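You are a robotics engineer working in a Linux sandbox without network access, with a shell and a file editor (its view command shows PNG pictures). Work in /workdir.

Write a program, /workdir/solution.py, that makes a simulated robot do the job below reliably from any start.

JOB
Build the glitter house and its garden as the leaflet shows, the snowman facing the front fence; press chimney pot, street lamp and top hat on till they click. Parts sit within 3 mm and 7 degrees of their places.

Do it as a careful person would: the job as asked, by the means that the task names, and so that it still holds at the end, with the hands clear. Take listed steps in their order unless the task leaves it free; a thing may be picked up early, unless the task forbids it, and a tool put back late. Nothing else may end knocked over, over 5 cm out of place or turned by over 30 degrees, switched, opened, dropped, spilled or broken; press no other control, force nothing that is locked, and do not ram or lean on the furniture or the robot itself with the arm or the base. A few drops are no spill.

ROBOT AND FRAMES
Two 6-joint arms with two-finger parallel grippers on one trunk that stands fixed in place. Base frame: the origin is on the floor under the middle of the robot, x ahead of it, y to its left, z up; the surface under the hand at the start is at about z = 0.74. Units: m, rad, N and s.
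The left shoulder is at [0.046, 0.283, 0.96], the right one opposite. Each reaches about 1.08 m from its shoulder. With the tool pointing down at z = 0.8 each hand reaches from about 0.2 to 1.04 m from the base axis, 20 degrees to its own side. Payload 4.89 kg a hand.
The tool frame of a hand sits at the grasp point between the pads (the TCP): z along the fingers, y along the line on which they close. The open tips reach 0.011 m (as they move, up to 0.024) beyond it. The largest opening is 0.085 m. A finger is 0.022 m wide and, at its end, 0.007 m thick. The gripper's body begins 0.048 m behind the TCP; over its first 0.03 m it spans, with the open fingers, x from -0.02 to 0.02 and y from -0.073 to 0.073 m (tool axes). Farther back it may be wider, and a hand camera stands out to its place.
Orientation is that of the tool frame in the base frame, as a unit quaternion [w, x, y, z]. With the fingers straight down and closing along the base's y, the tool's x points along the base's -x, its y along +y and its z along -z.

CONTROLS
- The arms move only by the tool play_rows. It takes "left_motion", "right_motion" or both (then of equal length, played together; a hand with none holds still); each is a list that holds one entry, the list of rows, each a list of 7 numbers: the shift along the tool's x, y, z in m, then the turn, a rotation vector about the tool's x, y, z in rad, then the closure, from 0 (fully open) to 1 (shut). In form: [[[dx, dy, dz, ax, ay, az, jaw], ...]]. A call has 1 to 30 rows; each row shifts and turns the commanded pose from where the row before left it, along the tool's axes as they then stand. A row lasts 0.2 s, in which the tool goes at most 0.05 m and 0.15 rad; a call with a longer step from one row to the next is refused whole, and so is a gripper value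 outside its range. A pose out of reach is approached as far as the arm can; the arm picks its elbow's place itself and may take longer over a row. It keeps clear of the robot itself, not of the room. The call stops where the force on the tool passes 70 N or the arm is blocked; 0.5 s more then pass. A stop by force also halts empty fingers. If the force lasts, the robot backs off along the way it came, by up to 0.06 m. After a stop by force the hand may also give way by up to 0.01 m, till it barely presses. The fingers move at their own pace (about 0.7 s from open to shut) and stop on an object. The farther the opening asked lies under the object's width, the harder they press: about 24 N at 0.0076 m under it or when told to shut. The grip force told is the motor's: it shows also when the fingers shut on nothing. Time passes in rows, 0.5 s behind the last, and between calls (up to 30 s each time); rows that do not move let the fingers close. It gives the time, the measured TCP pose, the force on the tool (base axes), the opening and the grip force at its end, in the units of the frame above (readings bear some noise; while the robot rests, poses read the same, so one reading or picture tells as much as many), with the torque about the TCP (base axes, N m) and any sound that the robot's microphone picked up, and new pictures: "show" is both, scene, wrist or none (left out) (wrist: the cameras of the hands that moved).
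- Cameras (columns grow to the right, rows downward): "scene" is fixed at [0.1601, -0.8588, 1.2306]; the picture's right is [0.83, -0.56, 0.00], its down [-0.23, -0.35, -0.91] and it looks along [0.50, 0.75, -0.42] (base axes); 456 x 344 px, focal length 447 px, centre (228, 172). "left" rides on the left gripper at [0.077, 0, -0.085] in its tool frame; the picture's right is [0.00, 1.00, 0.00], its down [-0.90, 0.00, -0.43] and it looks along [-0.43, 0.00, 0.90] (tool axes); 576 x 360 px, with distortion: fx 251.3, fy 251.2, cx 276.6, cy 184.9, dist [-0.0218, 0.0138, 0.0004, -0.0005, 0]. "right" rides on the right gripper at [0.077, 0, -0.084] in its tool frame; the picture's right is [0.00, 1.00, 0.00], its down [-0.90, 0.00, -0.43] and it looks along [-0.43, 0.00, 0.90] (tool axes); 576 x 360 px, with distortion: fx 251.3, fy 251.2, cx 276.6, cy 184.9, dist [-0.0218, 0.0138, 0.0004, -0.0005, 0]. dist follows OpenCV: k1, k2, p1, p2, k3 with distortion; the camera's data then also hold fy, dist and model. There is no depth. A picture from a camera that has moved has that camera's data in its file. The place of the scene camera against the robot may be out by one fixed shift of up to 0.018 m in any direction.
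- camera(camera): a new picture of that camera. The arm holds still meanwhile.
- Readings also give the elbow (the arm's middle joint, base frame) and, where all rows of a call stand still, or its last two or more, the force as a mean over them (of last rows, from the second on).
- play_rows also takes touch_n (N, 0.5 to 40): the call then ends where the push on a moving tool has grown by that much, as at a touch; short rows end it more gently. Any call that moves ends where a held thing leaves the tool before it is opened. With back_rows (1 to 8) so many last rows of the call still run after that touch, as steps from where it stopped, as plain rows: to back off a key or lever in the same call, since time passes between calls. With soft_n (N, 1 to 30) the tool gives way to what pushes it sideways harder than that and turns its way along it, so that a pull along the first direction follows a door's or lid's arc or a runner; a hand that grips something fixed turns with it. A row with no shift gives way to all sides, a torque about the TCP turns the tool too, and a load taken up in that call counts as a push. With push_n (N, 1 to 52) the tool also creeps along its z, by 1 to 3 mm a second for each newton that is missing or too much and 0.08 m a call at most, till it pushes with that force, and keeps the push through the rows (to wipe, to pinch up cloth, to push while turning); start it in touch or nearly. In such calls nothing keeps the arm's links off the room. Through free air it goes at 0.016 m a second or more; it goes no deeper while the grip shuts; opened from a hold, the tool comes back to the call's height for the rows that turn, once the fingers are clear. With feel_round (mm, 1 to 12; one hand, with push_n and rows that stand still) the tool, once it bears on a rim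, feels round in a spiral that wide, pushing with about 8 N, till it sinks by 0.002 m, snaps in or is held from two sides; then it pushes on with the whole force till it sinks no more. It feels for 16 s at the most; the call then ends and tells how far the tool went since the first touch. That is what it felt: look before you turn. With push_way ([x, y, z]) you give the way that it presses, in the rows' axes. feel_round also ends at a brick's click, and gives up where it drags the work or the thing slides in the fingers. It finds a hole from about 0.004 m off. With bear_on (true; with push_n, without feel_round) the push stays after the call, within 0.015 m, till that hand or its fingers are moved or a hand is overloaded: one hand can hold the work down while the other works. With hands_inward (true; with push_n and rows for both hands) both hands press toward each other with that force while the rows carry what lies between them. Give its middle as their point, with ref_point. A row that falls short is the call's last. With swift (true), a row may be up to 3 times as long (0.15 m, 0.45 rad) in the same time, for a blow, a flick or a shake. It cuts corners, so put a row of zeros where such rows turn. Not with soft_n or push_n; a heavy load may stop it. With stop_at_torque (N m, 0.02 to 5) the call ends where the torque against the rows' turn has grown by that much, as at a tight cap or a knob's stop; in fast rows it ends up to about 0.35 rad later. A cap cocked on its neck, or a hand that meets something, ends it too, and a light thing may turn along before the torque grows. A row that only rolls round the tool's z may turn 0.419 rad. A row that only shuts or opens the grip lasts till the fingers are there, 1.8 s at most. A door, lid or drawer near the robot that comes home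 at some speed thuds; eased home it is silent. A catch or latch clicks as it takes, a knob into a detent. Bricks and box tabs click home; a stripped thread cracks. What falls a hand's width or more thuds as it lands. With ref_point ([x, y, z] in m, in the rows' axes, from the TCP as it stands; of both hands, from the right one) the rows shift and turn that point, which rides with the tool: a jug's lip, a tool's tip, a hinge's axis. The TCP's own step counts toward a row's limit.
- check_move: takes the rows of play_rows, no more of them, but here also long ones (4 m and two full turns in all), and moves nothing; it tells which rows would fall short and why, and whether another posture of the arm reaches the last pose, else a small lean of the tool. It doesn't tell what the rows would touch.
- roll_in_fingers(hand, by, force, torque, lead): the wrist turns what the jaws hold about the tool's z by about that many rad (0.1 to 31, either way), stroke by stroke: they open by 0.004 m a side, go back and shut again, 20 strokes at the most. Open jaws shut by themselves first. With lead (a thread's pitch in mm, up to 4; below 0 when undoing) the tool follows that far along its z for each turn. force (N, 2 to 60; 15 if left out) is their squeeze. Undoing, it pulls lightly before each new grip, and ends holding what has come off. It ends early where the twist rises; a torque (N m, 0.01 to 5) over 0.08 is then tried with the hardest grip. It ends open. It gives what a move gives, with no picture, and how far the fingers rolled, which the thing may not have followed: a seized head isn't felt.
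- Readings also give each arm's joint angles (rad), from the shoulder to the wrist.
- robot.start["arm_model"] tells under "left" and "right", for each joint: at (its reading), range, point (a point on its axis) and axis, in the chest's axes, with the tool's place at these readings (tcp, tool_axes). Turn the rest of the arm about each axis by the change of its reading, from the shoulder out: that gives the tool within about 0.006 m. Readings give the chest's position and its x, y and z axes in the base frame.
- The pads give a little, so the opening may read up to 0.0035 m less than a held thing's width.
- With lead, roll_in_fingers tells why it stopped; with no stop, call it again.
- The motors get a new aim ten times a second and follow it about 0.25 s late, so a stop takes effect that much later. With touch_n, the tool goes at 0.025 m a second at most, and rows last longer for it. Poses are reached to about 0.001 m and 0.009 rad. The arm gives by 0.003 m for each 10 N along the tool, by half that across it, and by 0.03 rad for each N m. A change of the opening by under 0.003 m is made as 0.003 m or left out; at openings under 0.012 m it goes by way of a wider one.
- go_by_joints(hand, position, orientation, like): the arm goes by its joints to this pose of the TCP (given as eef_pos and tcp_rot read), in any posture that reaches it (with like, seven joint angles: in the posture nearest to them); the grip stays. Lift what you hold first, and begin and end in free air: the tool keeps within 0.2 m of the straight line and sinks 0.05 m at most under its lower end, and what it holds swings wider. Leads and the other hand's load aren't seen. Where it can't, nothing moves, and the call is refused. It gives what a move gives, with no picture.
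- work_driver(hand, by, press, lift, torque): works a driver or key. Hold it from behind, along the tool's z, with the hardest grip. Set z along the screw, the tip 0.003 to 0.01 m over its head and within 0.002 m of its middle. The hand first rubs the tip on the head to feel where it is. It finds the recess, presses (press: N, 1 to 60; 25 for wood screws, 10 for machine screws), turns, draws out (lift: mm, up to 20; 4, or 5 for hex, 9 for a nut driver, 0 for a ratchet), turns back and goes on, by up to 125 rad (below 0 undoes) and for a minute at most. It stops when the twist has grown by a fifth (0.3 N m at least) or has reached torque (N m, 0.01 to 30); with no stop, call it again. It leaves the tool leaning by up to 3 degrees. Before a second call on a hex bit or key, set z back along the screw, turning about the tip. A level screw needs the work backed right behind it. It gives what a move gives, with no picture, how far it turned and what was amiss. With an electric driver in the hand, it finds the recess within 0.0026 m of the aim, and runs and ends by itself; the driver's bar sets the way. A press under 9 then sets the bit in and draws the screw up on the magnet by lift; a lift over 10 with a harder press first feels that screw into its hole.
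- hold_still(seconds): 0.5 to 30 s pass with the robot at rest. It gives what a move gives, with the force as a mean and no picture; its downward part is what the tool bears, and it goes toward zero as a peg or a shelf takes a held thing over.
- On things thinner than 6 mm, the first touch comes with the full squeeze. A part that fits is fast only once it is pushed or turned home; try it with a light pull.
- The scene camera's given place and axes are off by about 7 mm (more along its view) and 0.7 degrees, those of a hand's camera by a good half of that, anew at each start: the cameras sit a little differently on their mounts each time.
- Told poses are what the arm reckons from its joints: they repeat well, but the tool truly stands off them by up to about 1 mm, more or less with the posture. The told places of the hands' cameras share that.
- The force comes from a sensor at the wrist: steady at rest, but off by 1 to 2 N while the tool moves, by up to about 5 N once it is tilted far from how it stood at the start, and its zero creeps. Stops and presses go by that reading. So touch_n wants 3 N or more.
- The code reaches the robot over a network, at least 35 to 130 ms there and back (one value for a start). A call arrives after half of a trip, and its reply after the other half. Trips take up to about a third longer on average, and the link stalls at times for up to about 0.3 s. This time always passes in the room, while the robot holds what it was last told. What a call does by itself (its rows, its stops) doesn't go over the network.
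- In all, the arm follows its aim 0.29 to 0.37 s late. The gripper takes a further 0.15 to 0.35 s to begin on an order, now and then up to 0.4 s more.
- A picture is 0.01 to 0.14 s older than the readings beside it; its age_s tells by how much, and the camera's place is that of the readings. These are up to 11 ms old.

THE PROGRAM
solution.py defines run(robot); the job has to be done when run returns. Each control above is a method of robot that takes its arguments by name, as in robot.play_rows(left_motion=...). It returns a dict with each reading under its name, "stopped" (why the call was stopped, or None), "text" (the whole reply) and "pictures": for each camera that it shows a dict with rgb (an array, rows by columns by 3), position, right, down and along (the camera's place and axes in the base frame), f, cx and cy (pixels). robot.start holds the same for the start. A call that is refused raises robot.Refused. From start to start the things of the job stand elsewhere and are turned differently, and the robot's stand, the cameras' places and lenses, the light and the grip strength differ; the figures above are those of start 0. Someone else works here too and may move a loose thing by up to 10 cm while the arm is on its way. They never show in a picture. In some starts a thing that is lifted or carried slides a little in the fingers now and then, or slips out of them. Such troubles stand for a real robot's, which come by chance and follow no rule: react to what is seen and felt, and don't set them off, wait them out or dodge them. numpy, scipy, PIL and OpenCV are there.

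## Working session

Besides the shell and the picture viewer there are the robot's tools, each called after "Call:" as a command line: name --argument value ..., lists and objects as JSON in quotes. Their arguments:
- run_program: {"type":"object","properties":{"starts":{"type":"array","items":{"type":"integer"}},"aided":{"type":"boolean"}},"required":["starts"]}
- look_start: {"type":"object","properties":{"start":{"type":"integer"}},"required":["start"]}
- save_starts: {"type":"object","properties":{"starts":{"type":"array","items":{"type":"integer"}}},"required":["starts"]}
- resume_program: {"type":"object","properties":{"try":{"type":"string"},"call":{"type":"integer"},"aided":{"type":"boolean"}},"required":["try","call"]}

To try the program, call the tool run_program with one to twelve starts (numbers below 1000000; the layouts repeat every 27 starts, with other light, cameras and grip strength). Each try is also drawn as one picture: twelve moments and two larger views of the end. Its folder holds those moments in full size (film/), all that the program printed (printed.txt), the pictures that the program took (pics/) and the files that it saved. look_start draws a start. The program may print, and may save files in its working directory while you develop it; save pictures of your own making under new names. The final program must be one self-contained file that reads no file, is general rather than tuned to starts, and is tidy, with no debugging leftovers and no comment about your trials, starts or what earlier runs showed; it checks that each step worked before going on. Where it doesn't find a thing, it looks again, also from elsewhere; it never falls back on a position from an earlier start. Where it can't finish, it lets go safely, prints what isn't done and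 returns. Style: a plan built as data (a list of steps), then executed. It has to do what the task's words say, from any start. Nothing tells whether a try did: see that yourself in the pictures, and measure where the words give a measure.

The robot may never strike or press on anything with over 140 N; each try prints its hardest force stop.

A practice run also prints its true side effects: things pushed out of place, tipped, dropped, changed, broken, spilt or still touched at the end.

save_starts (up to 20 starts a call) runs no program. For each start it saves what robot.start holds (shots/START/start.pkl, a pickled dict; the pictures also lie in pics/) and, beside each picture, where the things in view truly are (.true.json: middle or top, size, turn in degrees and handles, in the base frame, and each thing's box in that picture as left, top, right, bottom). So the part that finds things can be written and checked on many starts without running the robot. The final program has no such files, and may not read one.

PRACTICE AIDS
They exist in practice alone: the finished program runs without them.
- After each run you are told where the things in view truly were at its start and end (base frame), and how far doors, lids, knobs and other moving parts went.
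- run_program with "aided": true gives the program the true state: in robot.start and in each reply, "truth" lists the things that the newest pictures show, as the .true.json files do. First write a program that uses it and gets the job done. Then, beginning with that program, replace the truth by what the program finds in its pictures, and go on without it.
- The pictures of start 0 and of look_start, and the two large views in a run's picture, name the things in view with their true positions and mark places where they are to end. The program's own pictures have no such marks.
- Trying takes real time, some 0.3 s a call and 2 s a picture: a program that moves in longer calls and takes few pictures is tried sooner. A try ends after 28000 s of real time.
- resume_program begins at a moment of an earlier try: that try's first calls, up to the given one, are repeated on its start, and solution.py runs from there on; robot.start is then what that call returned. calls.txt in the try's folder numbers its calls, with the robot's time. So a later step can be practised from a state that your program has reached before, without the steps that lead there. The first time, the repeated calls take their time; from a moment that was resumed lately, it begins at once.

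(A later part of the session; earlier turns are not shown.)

View /workdir/runs/005_start0/film.png

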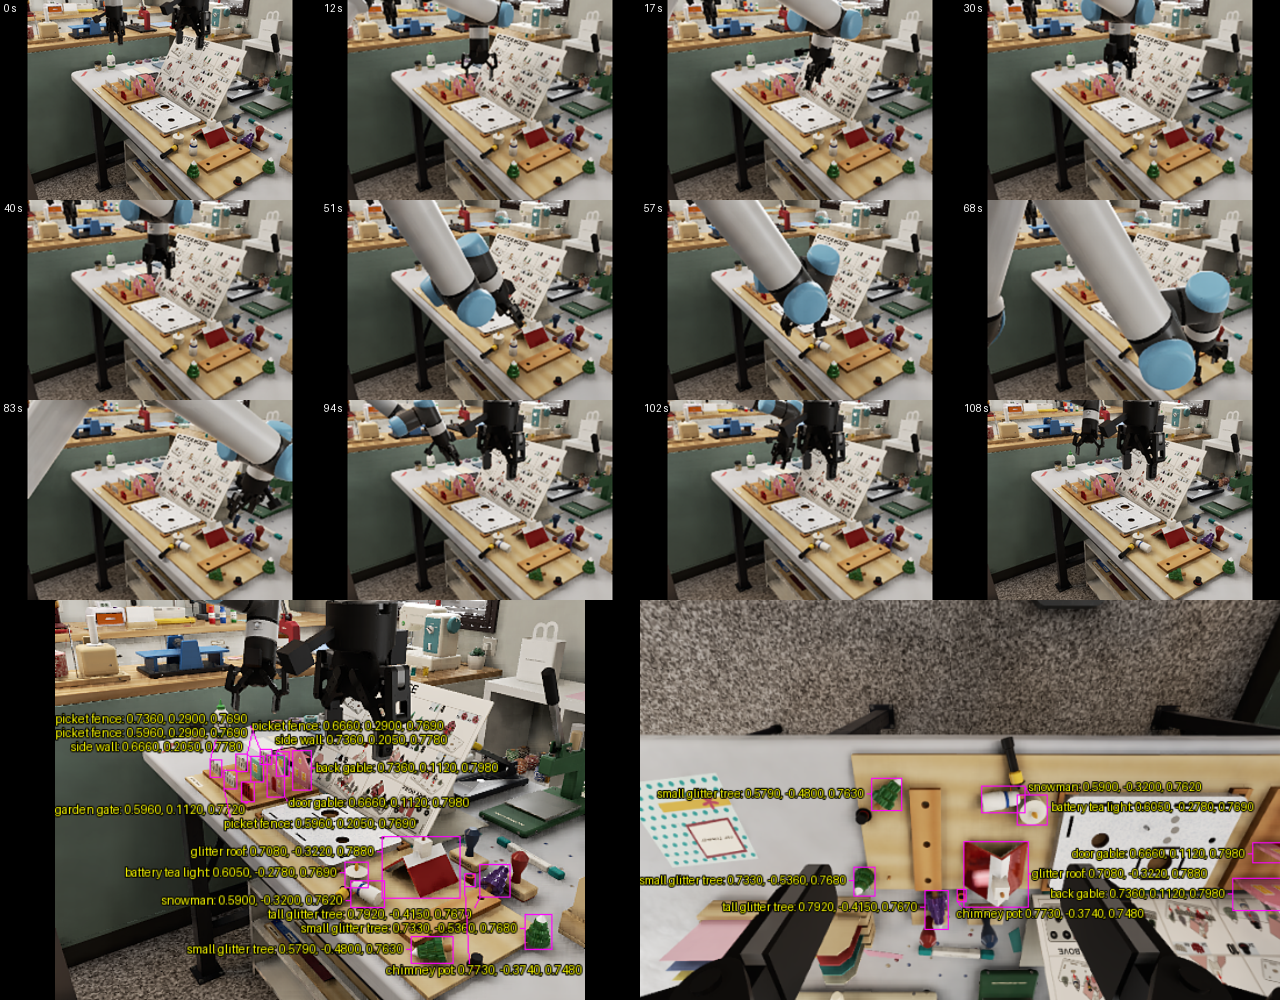

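View /workdir/v/a.png

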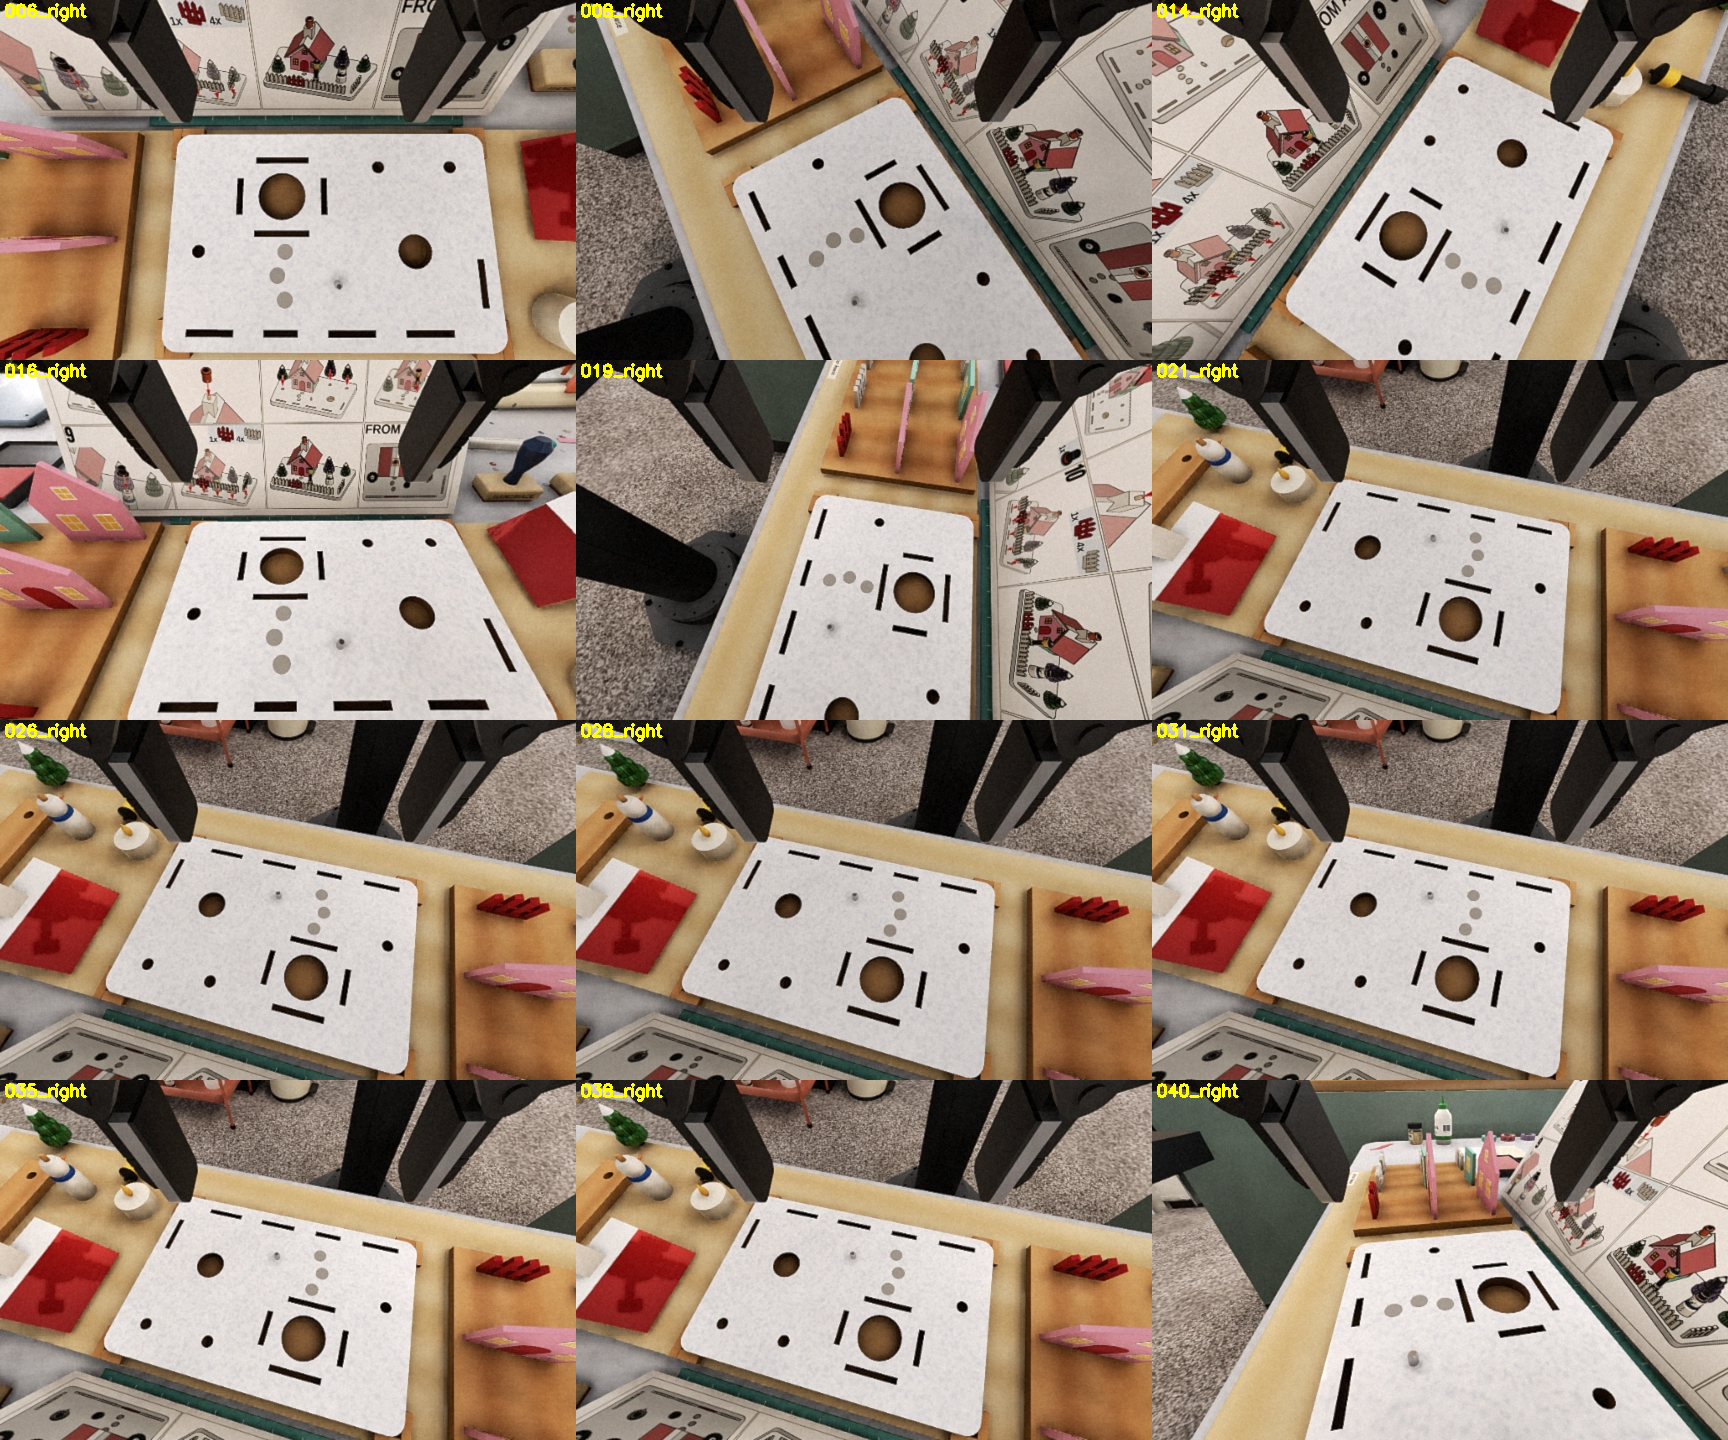

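View /workdir/v/b.png

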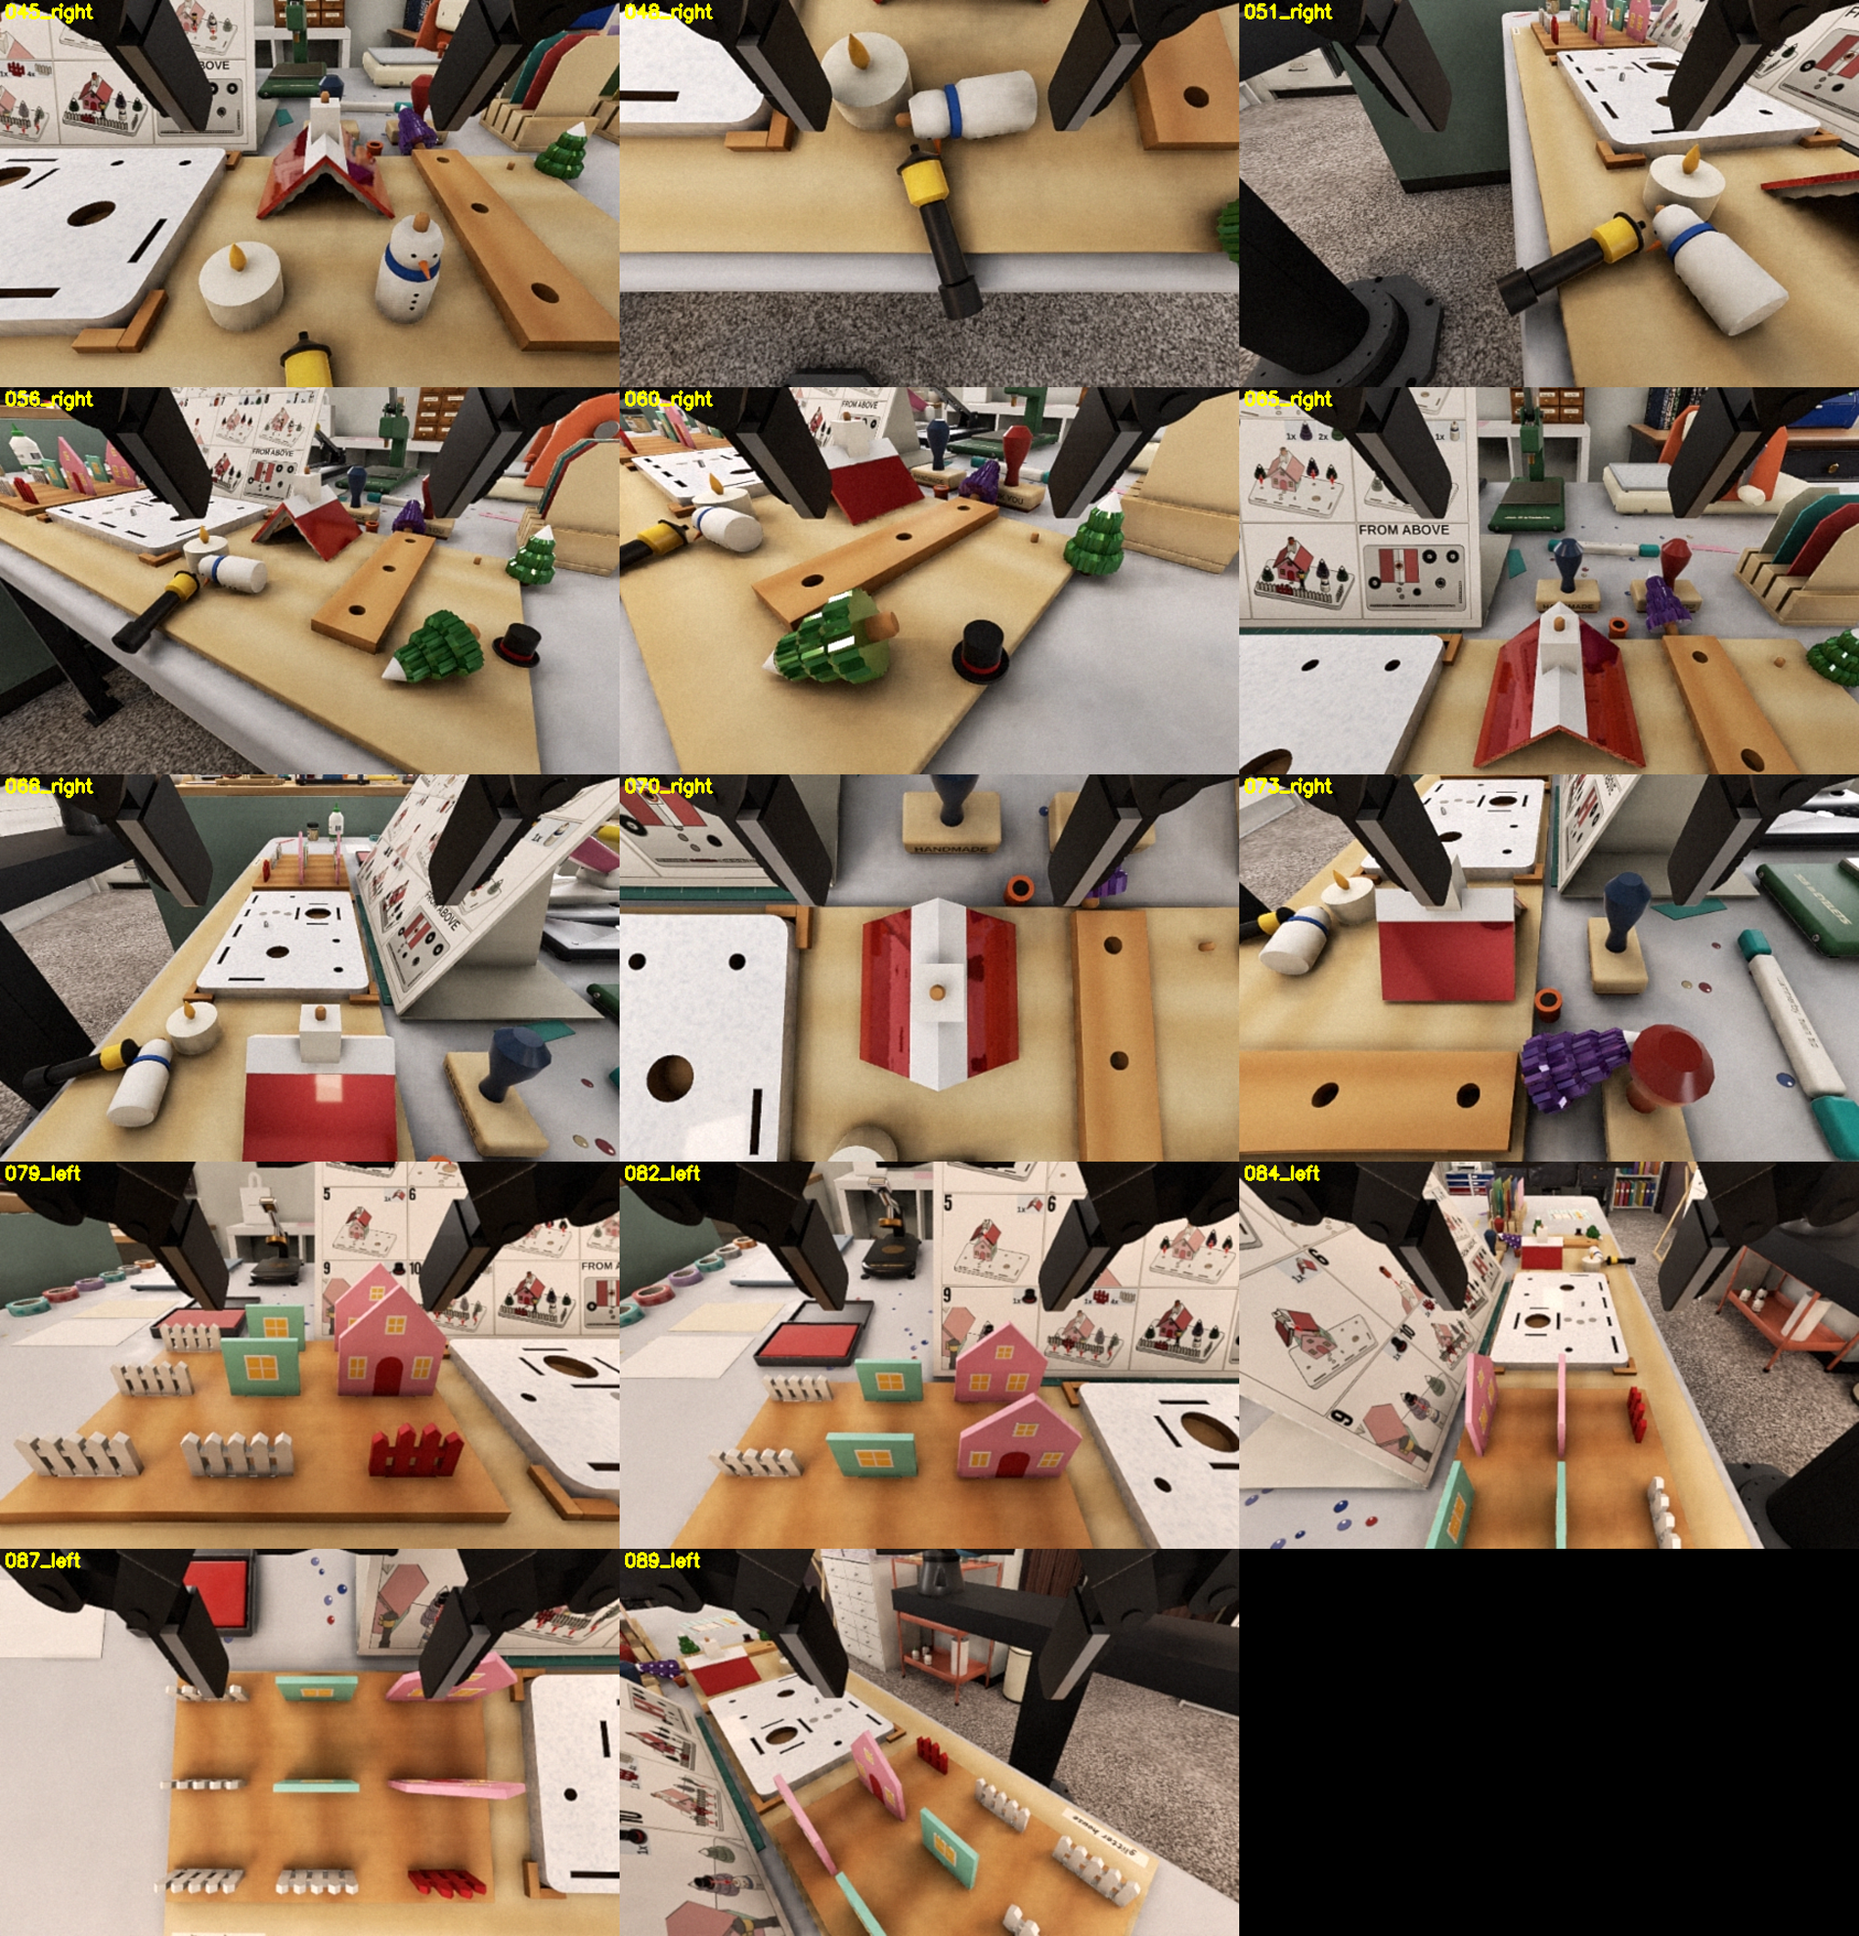

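```bash
cd /workdir; cat runs/005_start0/pics/006_right.json; echo; ls runs/005_start0 . ; find / -name 'rep_000.json' 2>/dev/null | head; cat > dev/vis.py <<'E'
import json, glob, numpy as np, cv2
from scipy.spatial.transform import Rotation as Rot
from scipy.optimize import least_squares
class Pic:
    def __init__(s, f, corr=None):
        s.f=f; s.bgr=cv2.imread(f); j=json.load(open(f[:-4]+'.json')); s.j=j
        s.p0=np.array(j['position']); R=np.array([j['right'],j['down'],j['along']]).T
        u,_,vt=np.linalg.svd(R); s.R0=u@vt
        s.K=np.array([[j['f'],0,j['cx']],[0,j.get('fy',j['f']),j['cy']],[0,0,1]]); s.d=np.array(j.get('dist',[0]*5),float)
        s.set(np.zeros(6) if corr is None else corr)
    def set(s,c):
        s.p=s.p0+s.R0@c[:3]; s.R=s.R0@Rot.from_rotvec(c[3:]).as_matrix()
    def proj(s,P):
        q=(np.atleast_2d(P)-s.p)@s.R; x=q[:,0]/q[:,2]; y=q[:,1]/q[:,2]; r=x*x+y*y; k1,k2,p1,p2,k3=s.d
        g=1+k1*r+k2*r*r+k3*r**3
        return np.c_[s.K[0,0]*(x*g+2*p1*x*y+p2*(r+2*x*x))+s.K[0,2], s.K[1,1]*(y*g+p1*(r+2*y*y)+2*p2*x*y)+s.K[1,2]]
    def ray(s,uv):
        n=cv2.undistortPoints(np.array(uv,float).reshape(-1,1,2),s.K,s.d).reshape(-1,2)
        return np.c_[n,np.ones(len(n))]@s.R.T
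    def onz(s,uv,z):
        r=s.ray(uv); return s.p+r*((z-s.p[2])/r[:,2])[:,None]
    def rect(s,o,ex,ey,w,h,res):
        a,b=np.meshgrid((np.arange(int(w/res))+.5)*res-w/2,(np.arange(int(h/res))+.5)*res-h/2)
        P=np.array(o)+a.reshape(-1,1)*np.array(ex)+b.reshape(-1,1)*np.array(ey)
        uv=s.proj(P).astype(np.float32)
        return cv2.remap(s.bgr,uv[:,0].reshape(a.shape),uv[:,1].reshape(a.shape),cv2.INTER_CUBIC)
E
cat > dev/plate0.py <<'E'
import sys; sys.path.insert(0,'dev')
from vis import *
fs=sorted(glob.glob('runs/005_start0/pics/*right.png'))
P=[Pic(f) for f in fs]
p=P[1]
def blobs(p,z):
    res=0.0002; o=np.array([0.666,-0.08,z])
    im=p.rect(o,[1,0,0],[0,1,0],0.2,0.3,res)
    g=cv2.cvtColor(im,cv2.COLOR_BGR2RGB).astype(float).min(2)
    bg=cv2.morphologyEx(cv2.GaussianBlur(g,(0,0),3),cv2.MORPH_CLOSE,np.ones((230,230)))
    lin=(g/bg)
    m=(lin<0.56).astype(np.uint8)
    n,l,st,ce=cv2.connectedComponentsWithStats(m)
    out=[]
    for i in range(1,n):
        if 1000<st[i,4]<40000 and st[i,0]>0 and st[i,1]>0:
            xy=o[:2]+(ce[i]+.5)*res-[0.1,0.15]
            ys,xs=np.nonzero(l==i); out.append((xy,st[i,4]*res*res*1e6,xs.std()*res*1000,ys.std()*res*1000))
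    return out
for b in blobs(p,0.765): print(b[0].round(4),round(b[1]),'rect',round(b[2]*12**.5,1),round(b[3]*12**.5,1),'circ',round(b[2]*4,1),round(b[3]*4,1))
E
python3 dev/plate0.py
```

```text
{"position": [0.6806, -0.0744, 0.9838], "right": [0.0014, 1.0, 0.0023], "down": [0.9842, -0.0018, 0.177], "along": [0.177, 0.002, -0.9842], "f": 251.3, "cx": 276.6, "cy": 184.9, "fy": 251.2, "dist": [-0.0218, 0.0138, 0.0004, -0.0005, 0], "model": "radial", "age_s": 0.032}
.:
dev
pics
runs
shots
solution.py
start0
v

runs/005_start0:
calls.txt
film
film.png
pics
printed.txt
rep_000.json
rep_001.json
rep_002.json
rep_003.json
rep_004.json
rep_005.json
rep_006.json
rep_007.json
rep_008.json
rep_009.json
rep_010.json
rep_011.json
rep_012.json
rep_013.json
rep_014.json
rep_015.json
rep_016.json
rep_017.json
rep_018.json
rep_019.json
rep_020.json
rep_021.json
rep_022.json
rep_023.json
rep_024.json
rep_025.json
solution.py
/workdir/runs/005_start0/rep_000.json
[ 0.6282 -0.2261] 208 rect 38.4 5.4 circ 44.3 6.3
[ 0.7264 -0.2085] 92 rect 9.3 9.4 circ 10.7 10.9
[ 0.5903 -0.179 ] 208 rect 5.4 38.5 circ 6.2 44.5
[ 0.6539 -0.1719] 624 rect 24.4 24.4 circ 28.2 28.2
[ 0.7264 -0.1444] 91 rect 9.3 9.4 circ 10.7 10.8
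[ 0.5903 -0.1162] 208 rect 5.4 38.1 circ 6.3 44.0
[ 0.7008 -0.0958] 171 rect 32.1 5.3 circ 37.1 6.2
[ 0.6689 -0.0592] 252 rect 5.4 46.7 circ 6.2 53.9
[ 0.7329 -0.059 ] 256 rect 5.5 46.9 circ 6.3 54.2
[ 0.7009 -0.0592] 1305 rect 35.4 35.2 circ 40.9 40.7
[ 0.5906 -0.059 ] 150 rect 5.5 27.3 circ 6.3 31.5
[ 0.7009 -0.0225] 172 rect 31.9 5.4 circ 36.8 6.3
[ 0.5908 -0.0019] 209 rect 5.5 38.2 circ 6.3 44.1
[0.6542 0.0108] 90 rect 9.2 9.3 circ 10.6 10.7
```

```bash
cd /workdir; cat > dev/plate1.py <<'E'
import sys; sys.path.insert(0,'dev')
from vis import *
from scipy.ndimage import map_coordinates
fs=sorted(glob.glob('runs/005_start0/pics/*right.png'))
P=[Pic(f) for f in fs][1:]
use=[0,1,2,3,4,5,6,11,12,19]
F=np.array([[.6282,-.2261,38,5.4],[.5903,-.179,5.4,38],[.5903,-.1162,5.4,38],[.7008,-.0958,32,5.4],[.6689,-.0592,5.4,47],[.7329,-.059,5.4,47],[.5906,-.059,5.4,27],[.7009,-.0225,32,5.4],[.5908,-.0019,5.4,38],
[.7264,-.2085,10.7,0],[.6539,-.1719,28,0],[.7264,-.1444,10.7,0],[.7009,-.0592,40.7,0],[.6542,.0108,10.7,0]])
F[:,2:]/=1000
def outline(f,circ):
    if circ:
        a=np.linspace(0,2*np.pi,24,endpoint=False); n=np.c_[np.cos(a),np.sin(a)]; return f[:2]+n*f[2]/2,n
    pts=[];ns=[]
    for ax in (0,1):
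        for s in (-1,1):
            for t in (np.linspace(-.42,.42,8) if (f[3-ax]>0.01) else np.array([-.1,0,.1])):
                q=np.zeros(2);q[ax]=s*f[2+ax]/2;q[1-ax]=t*f[3-ax];n=np.zeros(2);n[ax]=s;pts.append(f[:2]+q);ns.append(n)
    return np.array(pts),np.array(ns)
def measure(p,z,F,rng):
    g=(p.bgr.astype(float)/255)**2.2; g=cv2.GaussianBlur(g.min(2),(0,0),0.5)
    out=[]
    for i,f in enumerate(F):
        q,n=outline(f,i>=9); Q=np.c_[q,np.full(len(q),z)]; T=np.c_[-n[:,1],n[:,0],0*n[:,0]]
        u=p.proj(Q); t=p.proj(Q+T*1e-4)-u; t/=np.linalg.norm(t,axis=1)[:,None]; m=np.c_[t[:,1],-t[:,0]]
        m*=np.sign(((p.proj(Q+np.c_[n,0*n[:,0]]*1e-4)-u)*m).sum(1))[:,None]
        s=np.arange(-rng,rng+.01,.25); S=u[:,None]+m[:,None]*s[None,:,None]
        v=map_coordinates(g,[S[...,1],S[...,0]],order=3,prefilter=True,mode='nearest'); d=np.gradient(v,axis=1)
        for k in range(len(q)):
            j=d[k].argmax()
            if 0<j<len(s)-1 and d[k,j]>0.02 and 8<u[k,0]<568 and 8<u[k,1]<352 and (Q[k]-p.p)@p.R[:,2]>0.05:
                a,b,c=d[k,j-1:j+2]; o=s[j]+.25*.5*(a-c)/(a-2*b+c)
                out.append((i,k,*(u[k]+m[k]*o),*m[k]))
    return np.array(out)
x=np.r_[np.zeros(6),0.765,F.ravel(),0,np.zeros(3*len(use))]
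for it,rng in enumerate((9,7,5,3,2.5,2.5)):
    M=[]
    for i in use:
        P[i].set(x[:6]); M.append(measure(P[i],x[6],x[7:63].reshape(-1,4),rng))
    def res(x):
        Fx=x[7:63].reshape(-1,4); O=[outline(f,i>=9)[0] for i,f in enumerate(Fx)]; off=np.r_[0,np.cumsum([len(o) for o in O])]; O=np.vstack(O); r=[]
        for n,(i,m) in enumerate(zip(use,M)):
            P[i].set(x[:6]); P[i].p+=x[64+3*n:67+3*n]; q=O[off[m[:,0].astype(int)]+m[:,1].astype(int)]
            r.append(((P[i].proj(np.c_[q,np.full(len(q),x[6])])-m[:,2:4])*m[:,4:6]).sum(1)+x[63])
        return np.r_[np.concatenate(r),Fx[9:,3]*1000,x[64:]*1000*(1 if it>3 else 30)]
    s=least_squares(res,x,loss='soft_l1',f_scale=0.3,x_scale=1e-3); x=s.x
    print(it,np.median(abs(s.fun)),np.percentile(abs(s.fun),90),(x[:3]*1000).round(2),np.degrees(x[3:6]).round(3),x[6].round(5),x[63])
print((x[7:63].reshape(-1,4)*1000).round(2)); print((x[64:].reshape(-1,3)*1000).round(2))
np.save('dev/corr0R.npy',x[:6])
E
python3 dev/plate1.py
```

```text
0 0.1997600658967448 0.8296610927211219 [-0.97  2.03  6.89] [ 0.315  0.401 -0.3  ] 0.76235 0.0031301886777642327
1 0.13291094118945299 0.37474802356966236 [-1.07  1.5   9.55] [ 0.36   0.414 -0.249] 0.76181 0.039704114113189144
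2 0.10527166843475823 0.29947973631760016 [-0.79  0.65 13.17] [ 0.343  0.305 -0.101] 0.76212 -0.038309731615899
3 0.10565130854779968 0.2859213757731042 [-0.58  0.33 14.96] [ 0.353  0.232 -0.03 ] 0.76221 -0.04919133965063063
4 0.08536790946894862 0.24148440814249564 [-0.79  0.28 15.58] [0.369 0.256 0.051] 0.76232 0.004172278596348038
5 0.08528509826579937 0.23630568605727253 [-0.78  0.27 15.58] [0.366 0.256 0.045] 0.76231 -0.004847611445837647
[[ 633.02 -216.84   36.57    5.52]
 [ 597.11 -172.77    5.45   36.56]
 [ 597.16 -113.73    5.47   36.48]
 [ 701.18  -94.39   30.58    5.5 ]
 [ 671.23  -59.89    5.46   44.48]
 [ 731.21  -59.97    5.54   44.41]
 [ 597.2   -59.73    5.56   26.44]
 [ 701.29  -25.38   30.5     5.54]
 [ 597.24   -5.69    5.51   36.51]
 [ 725.05 -199.95   10.56    0.  ]
 [ 657.08 -165.84   26.94    0.  ]
 [ 725.1  -139.92   10.52   -0.  ]
 [ 701.21  -59.91   38.82   -0.  ]
 [ 657.31    6.19   10.51   -0.  ]]
[[-0.13 -0.03 -0.27]
 [-0.01  0.15  0.  ]
 [ 0.09 -0.12  0.09]
 [ 0.01  0.21  0.28]
 [ 0.31 -0.08 -0.12]
 [-0.03  0.06 -0.03]
 [ 0.05 -0.06 -0.21]
 [-0.03 -0.02  0.09]
 [-0.08  0.12  0.12]
 [-0.1  -0.22  0.03]]
```

```bash
cd /workdir; cat >> dev/vis.py <<'E'
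def grid(im,w,h,res,step=0.01,o=(0,0),flipy=False):
    im=im.copy(); ov=im.copy()
    for a in np.arange(np.ceil((o[0]-w/2)/step),(o[0]+w/2)/step):
        x=int(round((a*step-o[0]+w/2)/res-.5)); cv2.line(ov,(x,0),(x,im.shape[0]),(255,255,0),1); cv2.putText(im,str(int(round(a*step*1000))),(x+2,10),0,0.35,(255,0,0),1); cv2.putText(ov,str(int(round(a*step*1000))),(x+2,10),0,0.35,(255,0,0),1)
    sg=-1 if flipy else 1
    for a in np.arange(np.ceil((o[1]-h/2)/step),(o[1]+h/2)/step):
        y=int(round((sg*(a*step-o[1])+h/2)/res-.5)); cv2.line(ov,(0,y),(im.shape[1],y),(255,255,0),1)
        for t in (im,ov): cv2.putText(t,str(int(round(a*step*1000))),(2,y-2),0,0.35,(255,0,0),1)
    return cv2.addWeighted(im,.7,ov,.3,0)
def tri(pics,uvs):
    A=np.zeros((3,3));b=np.zeros(3)
    for p,uv in zip(pics,uvs):
        d=p.ray(uv)[0];d/=np.linalg.norm(d);M=np.eye(3)-np.outer(d,d);A+=M;b+=M@p.p
    X=np.linalg.solve(A,b); return X,[np.round(p.proj(X)[0]-uv,1) for p,uv in zip(pics,uvs)]
E
cat > dev/m1.py <<'E'
import sys; sys.path.insert(0,'dev')
from vis import *; from mont import mont
c=np.load('dev/corr0R.npy')
G=lambda n:Pic(f'runs/005_start0/pics/{n:03d}_right.png',c)
res=0.0007
im=G(0).rect([0.666+0.04,-0.3,0.749],[0,1,0],[1,0,0],1.0,0.5,res)
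cv2.imwrite('v/a.png',grid(im,1.0,0.5,res,0.05,(-0.3+0.08,0.04)))
def side(n,cen,w,h,res=0.00015,z0=0.749):
    p=G(n); d=np.array(cen)-p.p; d[2]=0; d/=np.linalg.norm(d); ex=np.cross(d,[0,0,1])
    return grid(p.rect(cen,ex,[0,0,-1],w,h,res),w,h,res,0.005,(0,cen[2]-z0),True)
ims=[side(45,[0.601,-0.36,0.775],0.05,0.09),side(45,[0.604,-0.28,0.775],0.05,0.09),side(60,[0.733,-0.536,0.766],0.05,0.09,z0=0.74)]
p=G(45); ims.append(grid(p.rect([0.665,-0.322,0.78],[0,-1,0],[0,0,-1],0.12,0.09,0.00015),0.12,0.09,0.00015,0.005,(0,0.031),True))
cv2.imwrite('v/b.png',np.hstack(ims))
E
python3 dev/m1.py
```

```text
(no output)
```

View /workdir/v/a.png

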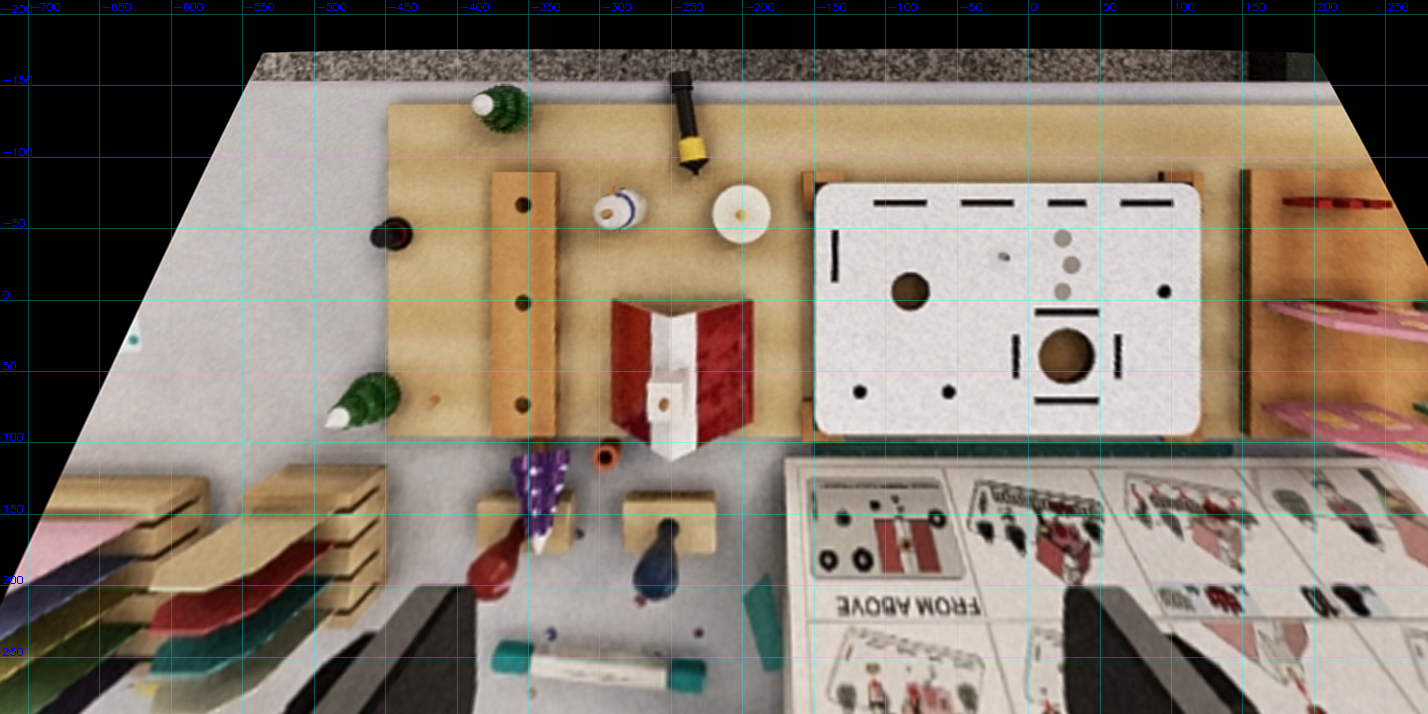

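View /workdir/v/b.png

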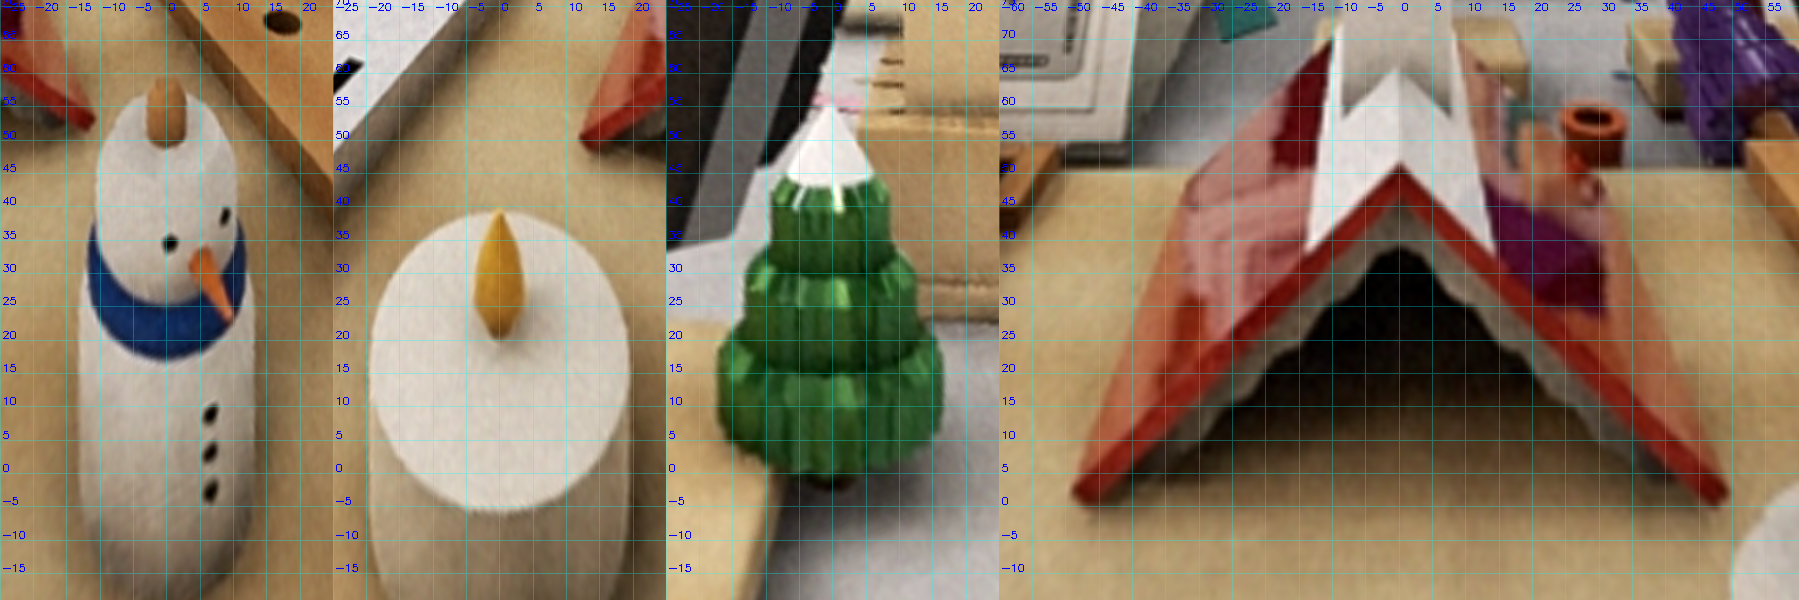

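```bash
cd /workdir; cat > dev/base.py <<'E'
import math, json
import numpy as np
import cv2
from scipy.spatial.transform import Rotation as Rot
np.set_printoptions(suppress=True, linewidth=200)
DOWN = np.array([[-1., 0, 0], [0, 1, 0], [0, 0, -1]])
def rot(v): return Rot.from_rotvec(v).as_matrix()
def rz(a): return rot([0, 0, a])
def ry(a): return rot([0, a, 0])
def rx(a): return rot([a, 0, 0])
D = math.pi/180
def unit(v): v=np.array(v,float); return v/np.linalg.norm(v)
def frame(z,x):
    z=unit(z); y=unit(np.cross(z,x)); return np.c_[np.cross(y,z),y,z]
def split(R):
    z=R[:,2]; ax=np.cross([0,0,-1.],z); s=np.linalg.norm(ax)
    sw=ax/s*math.atan2(s,-z[2]) if s>1e-9 else np.zeros(3)
    T=rot(-sw)@R@DOWN
    return np.array([sw[0],sw[1],math.atan2(T[1,0],T[0,0])])
def join(a): return rot([a[0],a[1],0])@rz(a[2])@DOWN
class Arm:
    def __init__(s, robot, side):
        s.r, s.side, s.jaw = robot, side, 0.0
        s.take(robot.start); s.cp,s.cR=s.p,s.R
    def take(s, rep):
        s.rep = rep
        s.p = np.array(rep[s.side+'_eef_pos'])
        q = rep[s.side+'_tcp_rot']
        s.R = Rot.from_quat([q[1], q[2], q[3], q[0]]).as_matrix()
        s.F=np.array(rep[s.side+'_ft_force']); s.gap=rep[s.side+'_finger_gap']
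    def rows(s, p, R, step=0.045, turn=0.13, p0=None,R0=None):
        p0=s.p if p0 is None else p0; R0=s.R if R0 is None else R0
        a0,a1=split(R0),split(R)
        n = max(1, math.ceil(max(np.linalg.norm(p-p0)/step, (np.linalg.norm((a1-a0)[:2])+abs(a1-a0)[2])/turn)))
        out = []
        for i in range(n):
            Ra,Rb = join(a0+(a1-a0)*i/n),join(a0+(a1-a0)*(i+1)/n)
            out.append([*map(float, Ra.T @ (p-p0)/n), *map(float, Rot.from_matrix(Ra.T@Rb).as_rotvec()), s.jaw])
        return out
    def play(s, rows, show='none', **kw):
        for i in range(0, len(rows), 30):
            rep = s.r.play_rows(**{s.side+'_motion': [rows[i:i+30]]}, show=show if i+30>=len(rows) else 'none', **kw)
            s.take(rep)
            if rep['stopped']: print('STOP', rep['stopped']); break
        return rep
    def still(s,n=1): return [[0,0,0,0,0,0,s.jaw]]*n
    def move(s, p, R=None, step=0.045, v=False, **kw):
        p = np.array(p, float); R = s.R if R is None else R
        rep = s.play(s.rows(p, R, step)+([] if 'touch_n' in kw else s.still(1)), **kw)
        e=(s.p-p)*1000
        if v or abs(e).max()>2: print(s.side[0], 't', rep['time'], 'want', p.round(4), 'err', e.round(1), 'rot', (Rot.from_matrix(s.R @ R.T).as_rotvec()/D).round(2), 'F', s.F)
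        return rep
    def grip(s, jaw, v=False):
        s.jaw = jaw
        rep = s.play(s.still())
        if v: print('grip', jaw, rep[s.side+'_finger_gap'], rep[s.side+'_gripper_force'])
        return rep
    def campose(s, target, R, dist, v=-0.25):
        c = np.array([0.077, 0, -0.085]); al = np.array([-0.43, 0, 0.903]); dn = np.array([-0.903, 0, -0.43])
        d = al + v*dn; d /= np.linalg.norm(d)
        return np.array(target) - R @ (c + d*dist)
def snap(robot, cam, name):
    rep=robot.camera(camera=cam); p=rep['pictures'][cam]
    cv2.imwrite(name+'.png',p['rgb'][...,::-1])
    j={k:(v.tolist() if hasattr(v,'tolist') else v) for k,v in p.items() if k!='rgb'}
    j['rep']={k:v for k,v in rep.items() if k not in('pictures','text')}
    json.dump(j,open(name+'.json','w'))
E
cat dev/base.py > solution.py; cat >> solution.py <<'E'
def run(robot):
    R = Arm(robot, 'right'); L = Arm(robot, 'left')
    R.move([0.45,-0.4,1.05])
    c=[0.661,-0.09,0.762]
    for k,(yaw,tilt,d) in enumerate(((0,-15,0.22),(70,-10,0.22),(-60,-10,0.22),(0,20,0.22),(-100,10,0.25))):
        T = rz(yaw*D) @ ry(-tilt*D) @ DOWN
        L.move(L.campose(c,T,d),T); snap(robot,'left',f'cal{k}')
    T=rz(-90*D)@DOWN
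    L.move([0.666,0.205,0.9],T,v=True)
    def show(tag): print(tag,L.rep['time'],((L.p-[0.666,0.205,0.9])*1000).round(1),(Rot.from_matrix(L.R@T.T).as_rotvec()/D).round(2))
    for i in range(3): L.play(L.still(2)); show('still')
    for i in range(8): L.play([[0.0002,0,0,0,0,0,0]]); show('x+.2')
    for i in range(4): L.play([[-0.0004,0,0,0,0,0,0]]); show('x-.4')
    for i in range(4): L.play([[0,0.0003,0.0003,0,0,0,0]]); show('yz+.3')
    for i in range(4): L.play([[0,0,0,0.002,0,0,0]]); show('rx.11deg')
    for i in range(4): L.move([0.666,0.205,0.9],T); show('fix')
    d=unit([1,1,0]); O=frame(d,[0,0,1]); X=np.array([0.56,0.08,1.0])
    L.move([0.666,0.3,0.95],T)
    R.move([0.45,-0.3,1.0],rz(-135*D)@DOWN)
    R.move(X-O@[0.077,0,-0.085]-d*0.30,O,v=True)
    L.move(X+[0,0,-0.03],rz(-45*D)@DOWN); snap(robot,'right','hand_side')
    L.move(X+[0,0,-0.03],rz(45*D)@DOWN); snap(robot,'right','hand_front')
    L.grip(1,True); snap(robot,'right','hand_front_shut');snap(robot,'left','own_shut'); L.grip(0.5,True); snap(robot,'right','hand_front_half'); snap(robot,'left','own_half')
    for j in (0.2,0.7,0.8,0.9,0.7): L.grip(j,True)
    L.move([0.666,0.3,0.95],T)
    R.move(X-O@[0.077,0,-0.085]-d*0.11,O,v=True)
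    for name,x,y,z in (('wall',0.666,0.205,0.817),('gable',0.666,0.112,0.84),('gate',0.596,0.112,0.798),('fence',0.596,0.29,0.795)):
        L.grip(0.7)
        L.move([x,y+0.1,1.0],T); L.move([x,y,0.89],T); L.move([x,y,z],T,step=0.02); L.move([x,y,z],T,v=True)
        L.grip(1,True); snap(robot,'left',name+'_own0'); p=L.p.copy()
        L.move(p+[0,0,0.02],T,step=0.005,v=True); L.move(p+[0,0,0.07],T); snap(robot,'left',name+'_own1')
        L.move([0.666,0.25,1.04],T)
        L.move(X+[0,0,z-0.76],rz(-45*D)@DOWN); snap(robot,'right',name+'_face')
        L.move(X+[0,0,z-0.76],rz(-135*D)@DOWN); snap(robot,'right',name+'_edge')
        L.move([0.666,0.25,1.04],T); L.move(p+[0,0,0.07],T); snap(robot,'left',name+'_own2'); L.move(p+[0,0,0.02],T);L.move(p+[0,0,0.015],T,v=True)
        L.move(p+[0,0,-0.003],T,step=0.003,touch_n=4,v=True); print(L.rep['stopped'])
        L.grip(0.7); L.move([x,y,0.89],T)
E
```

```text
(no output)
```

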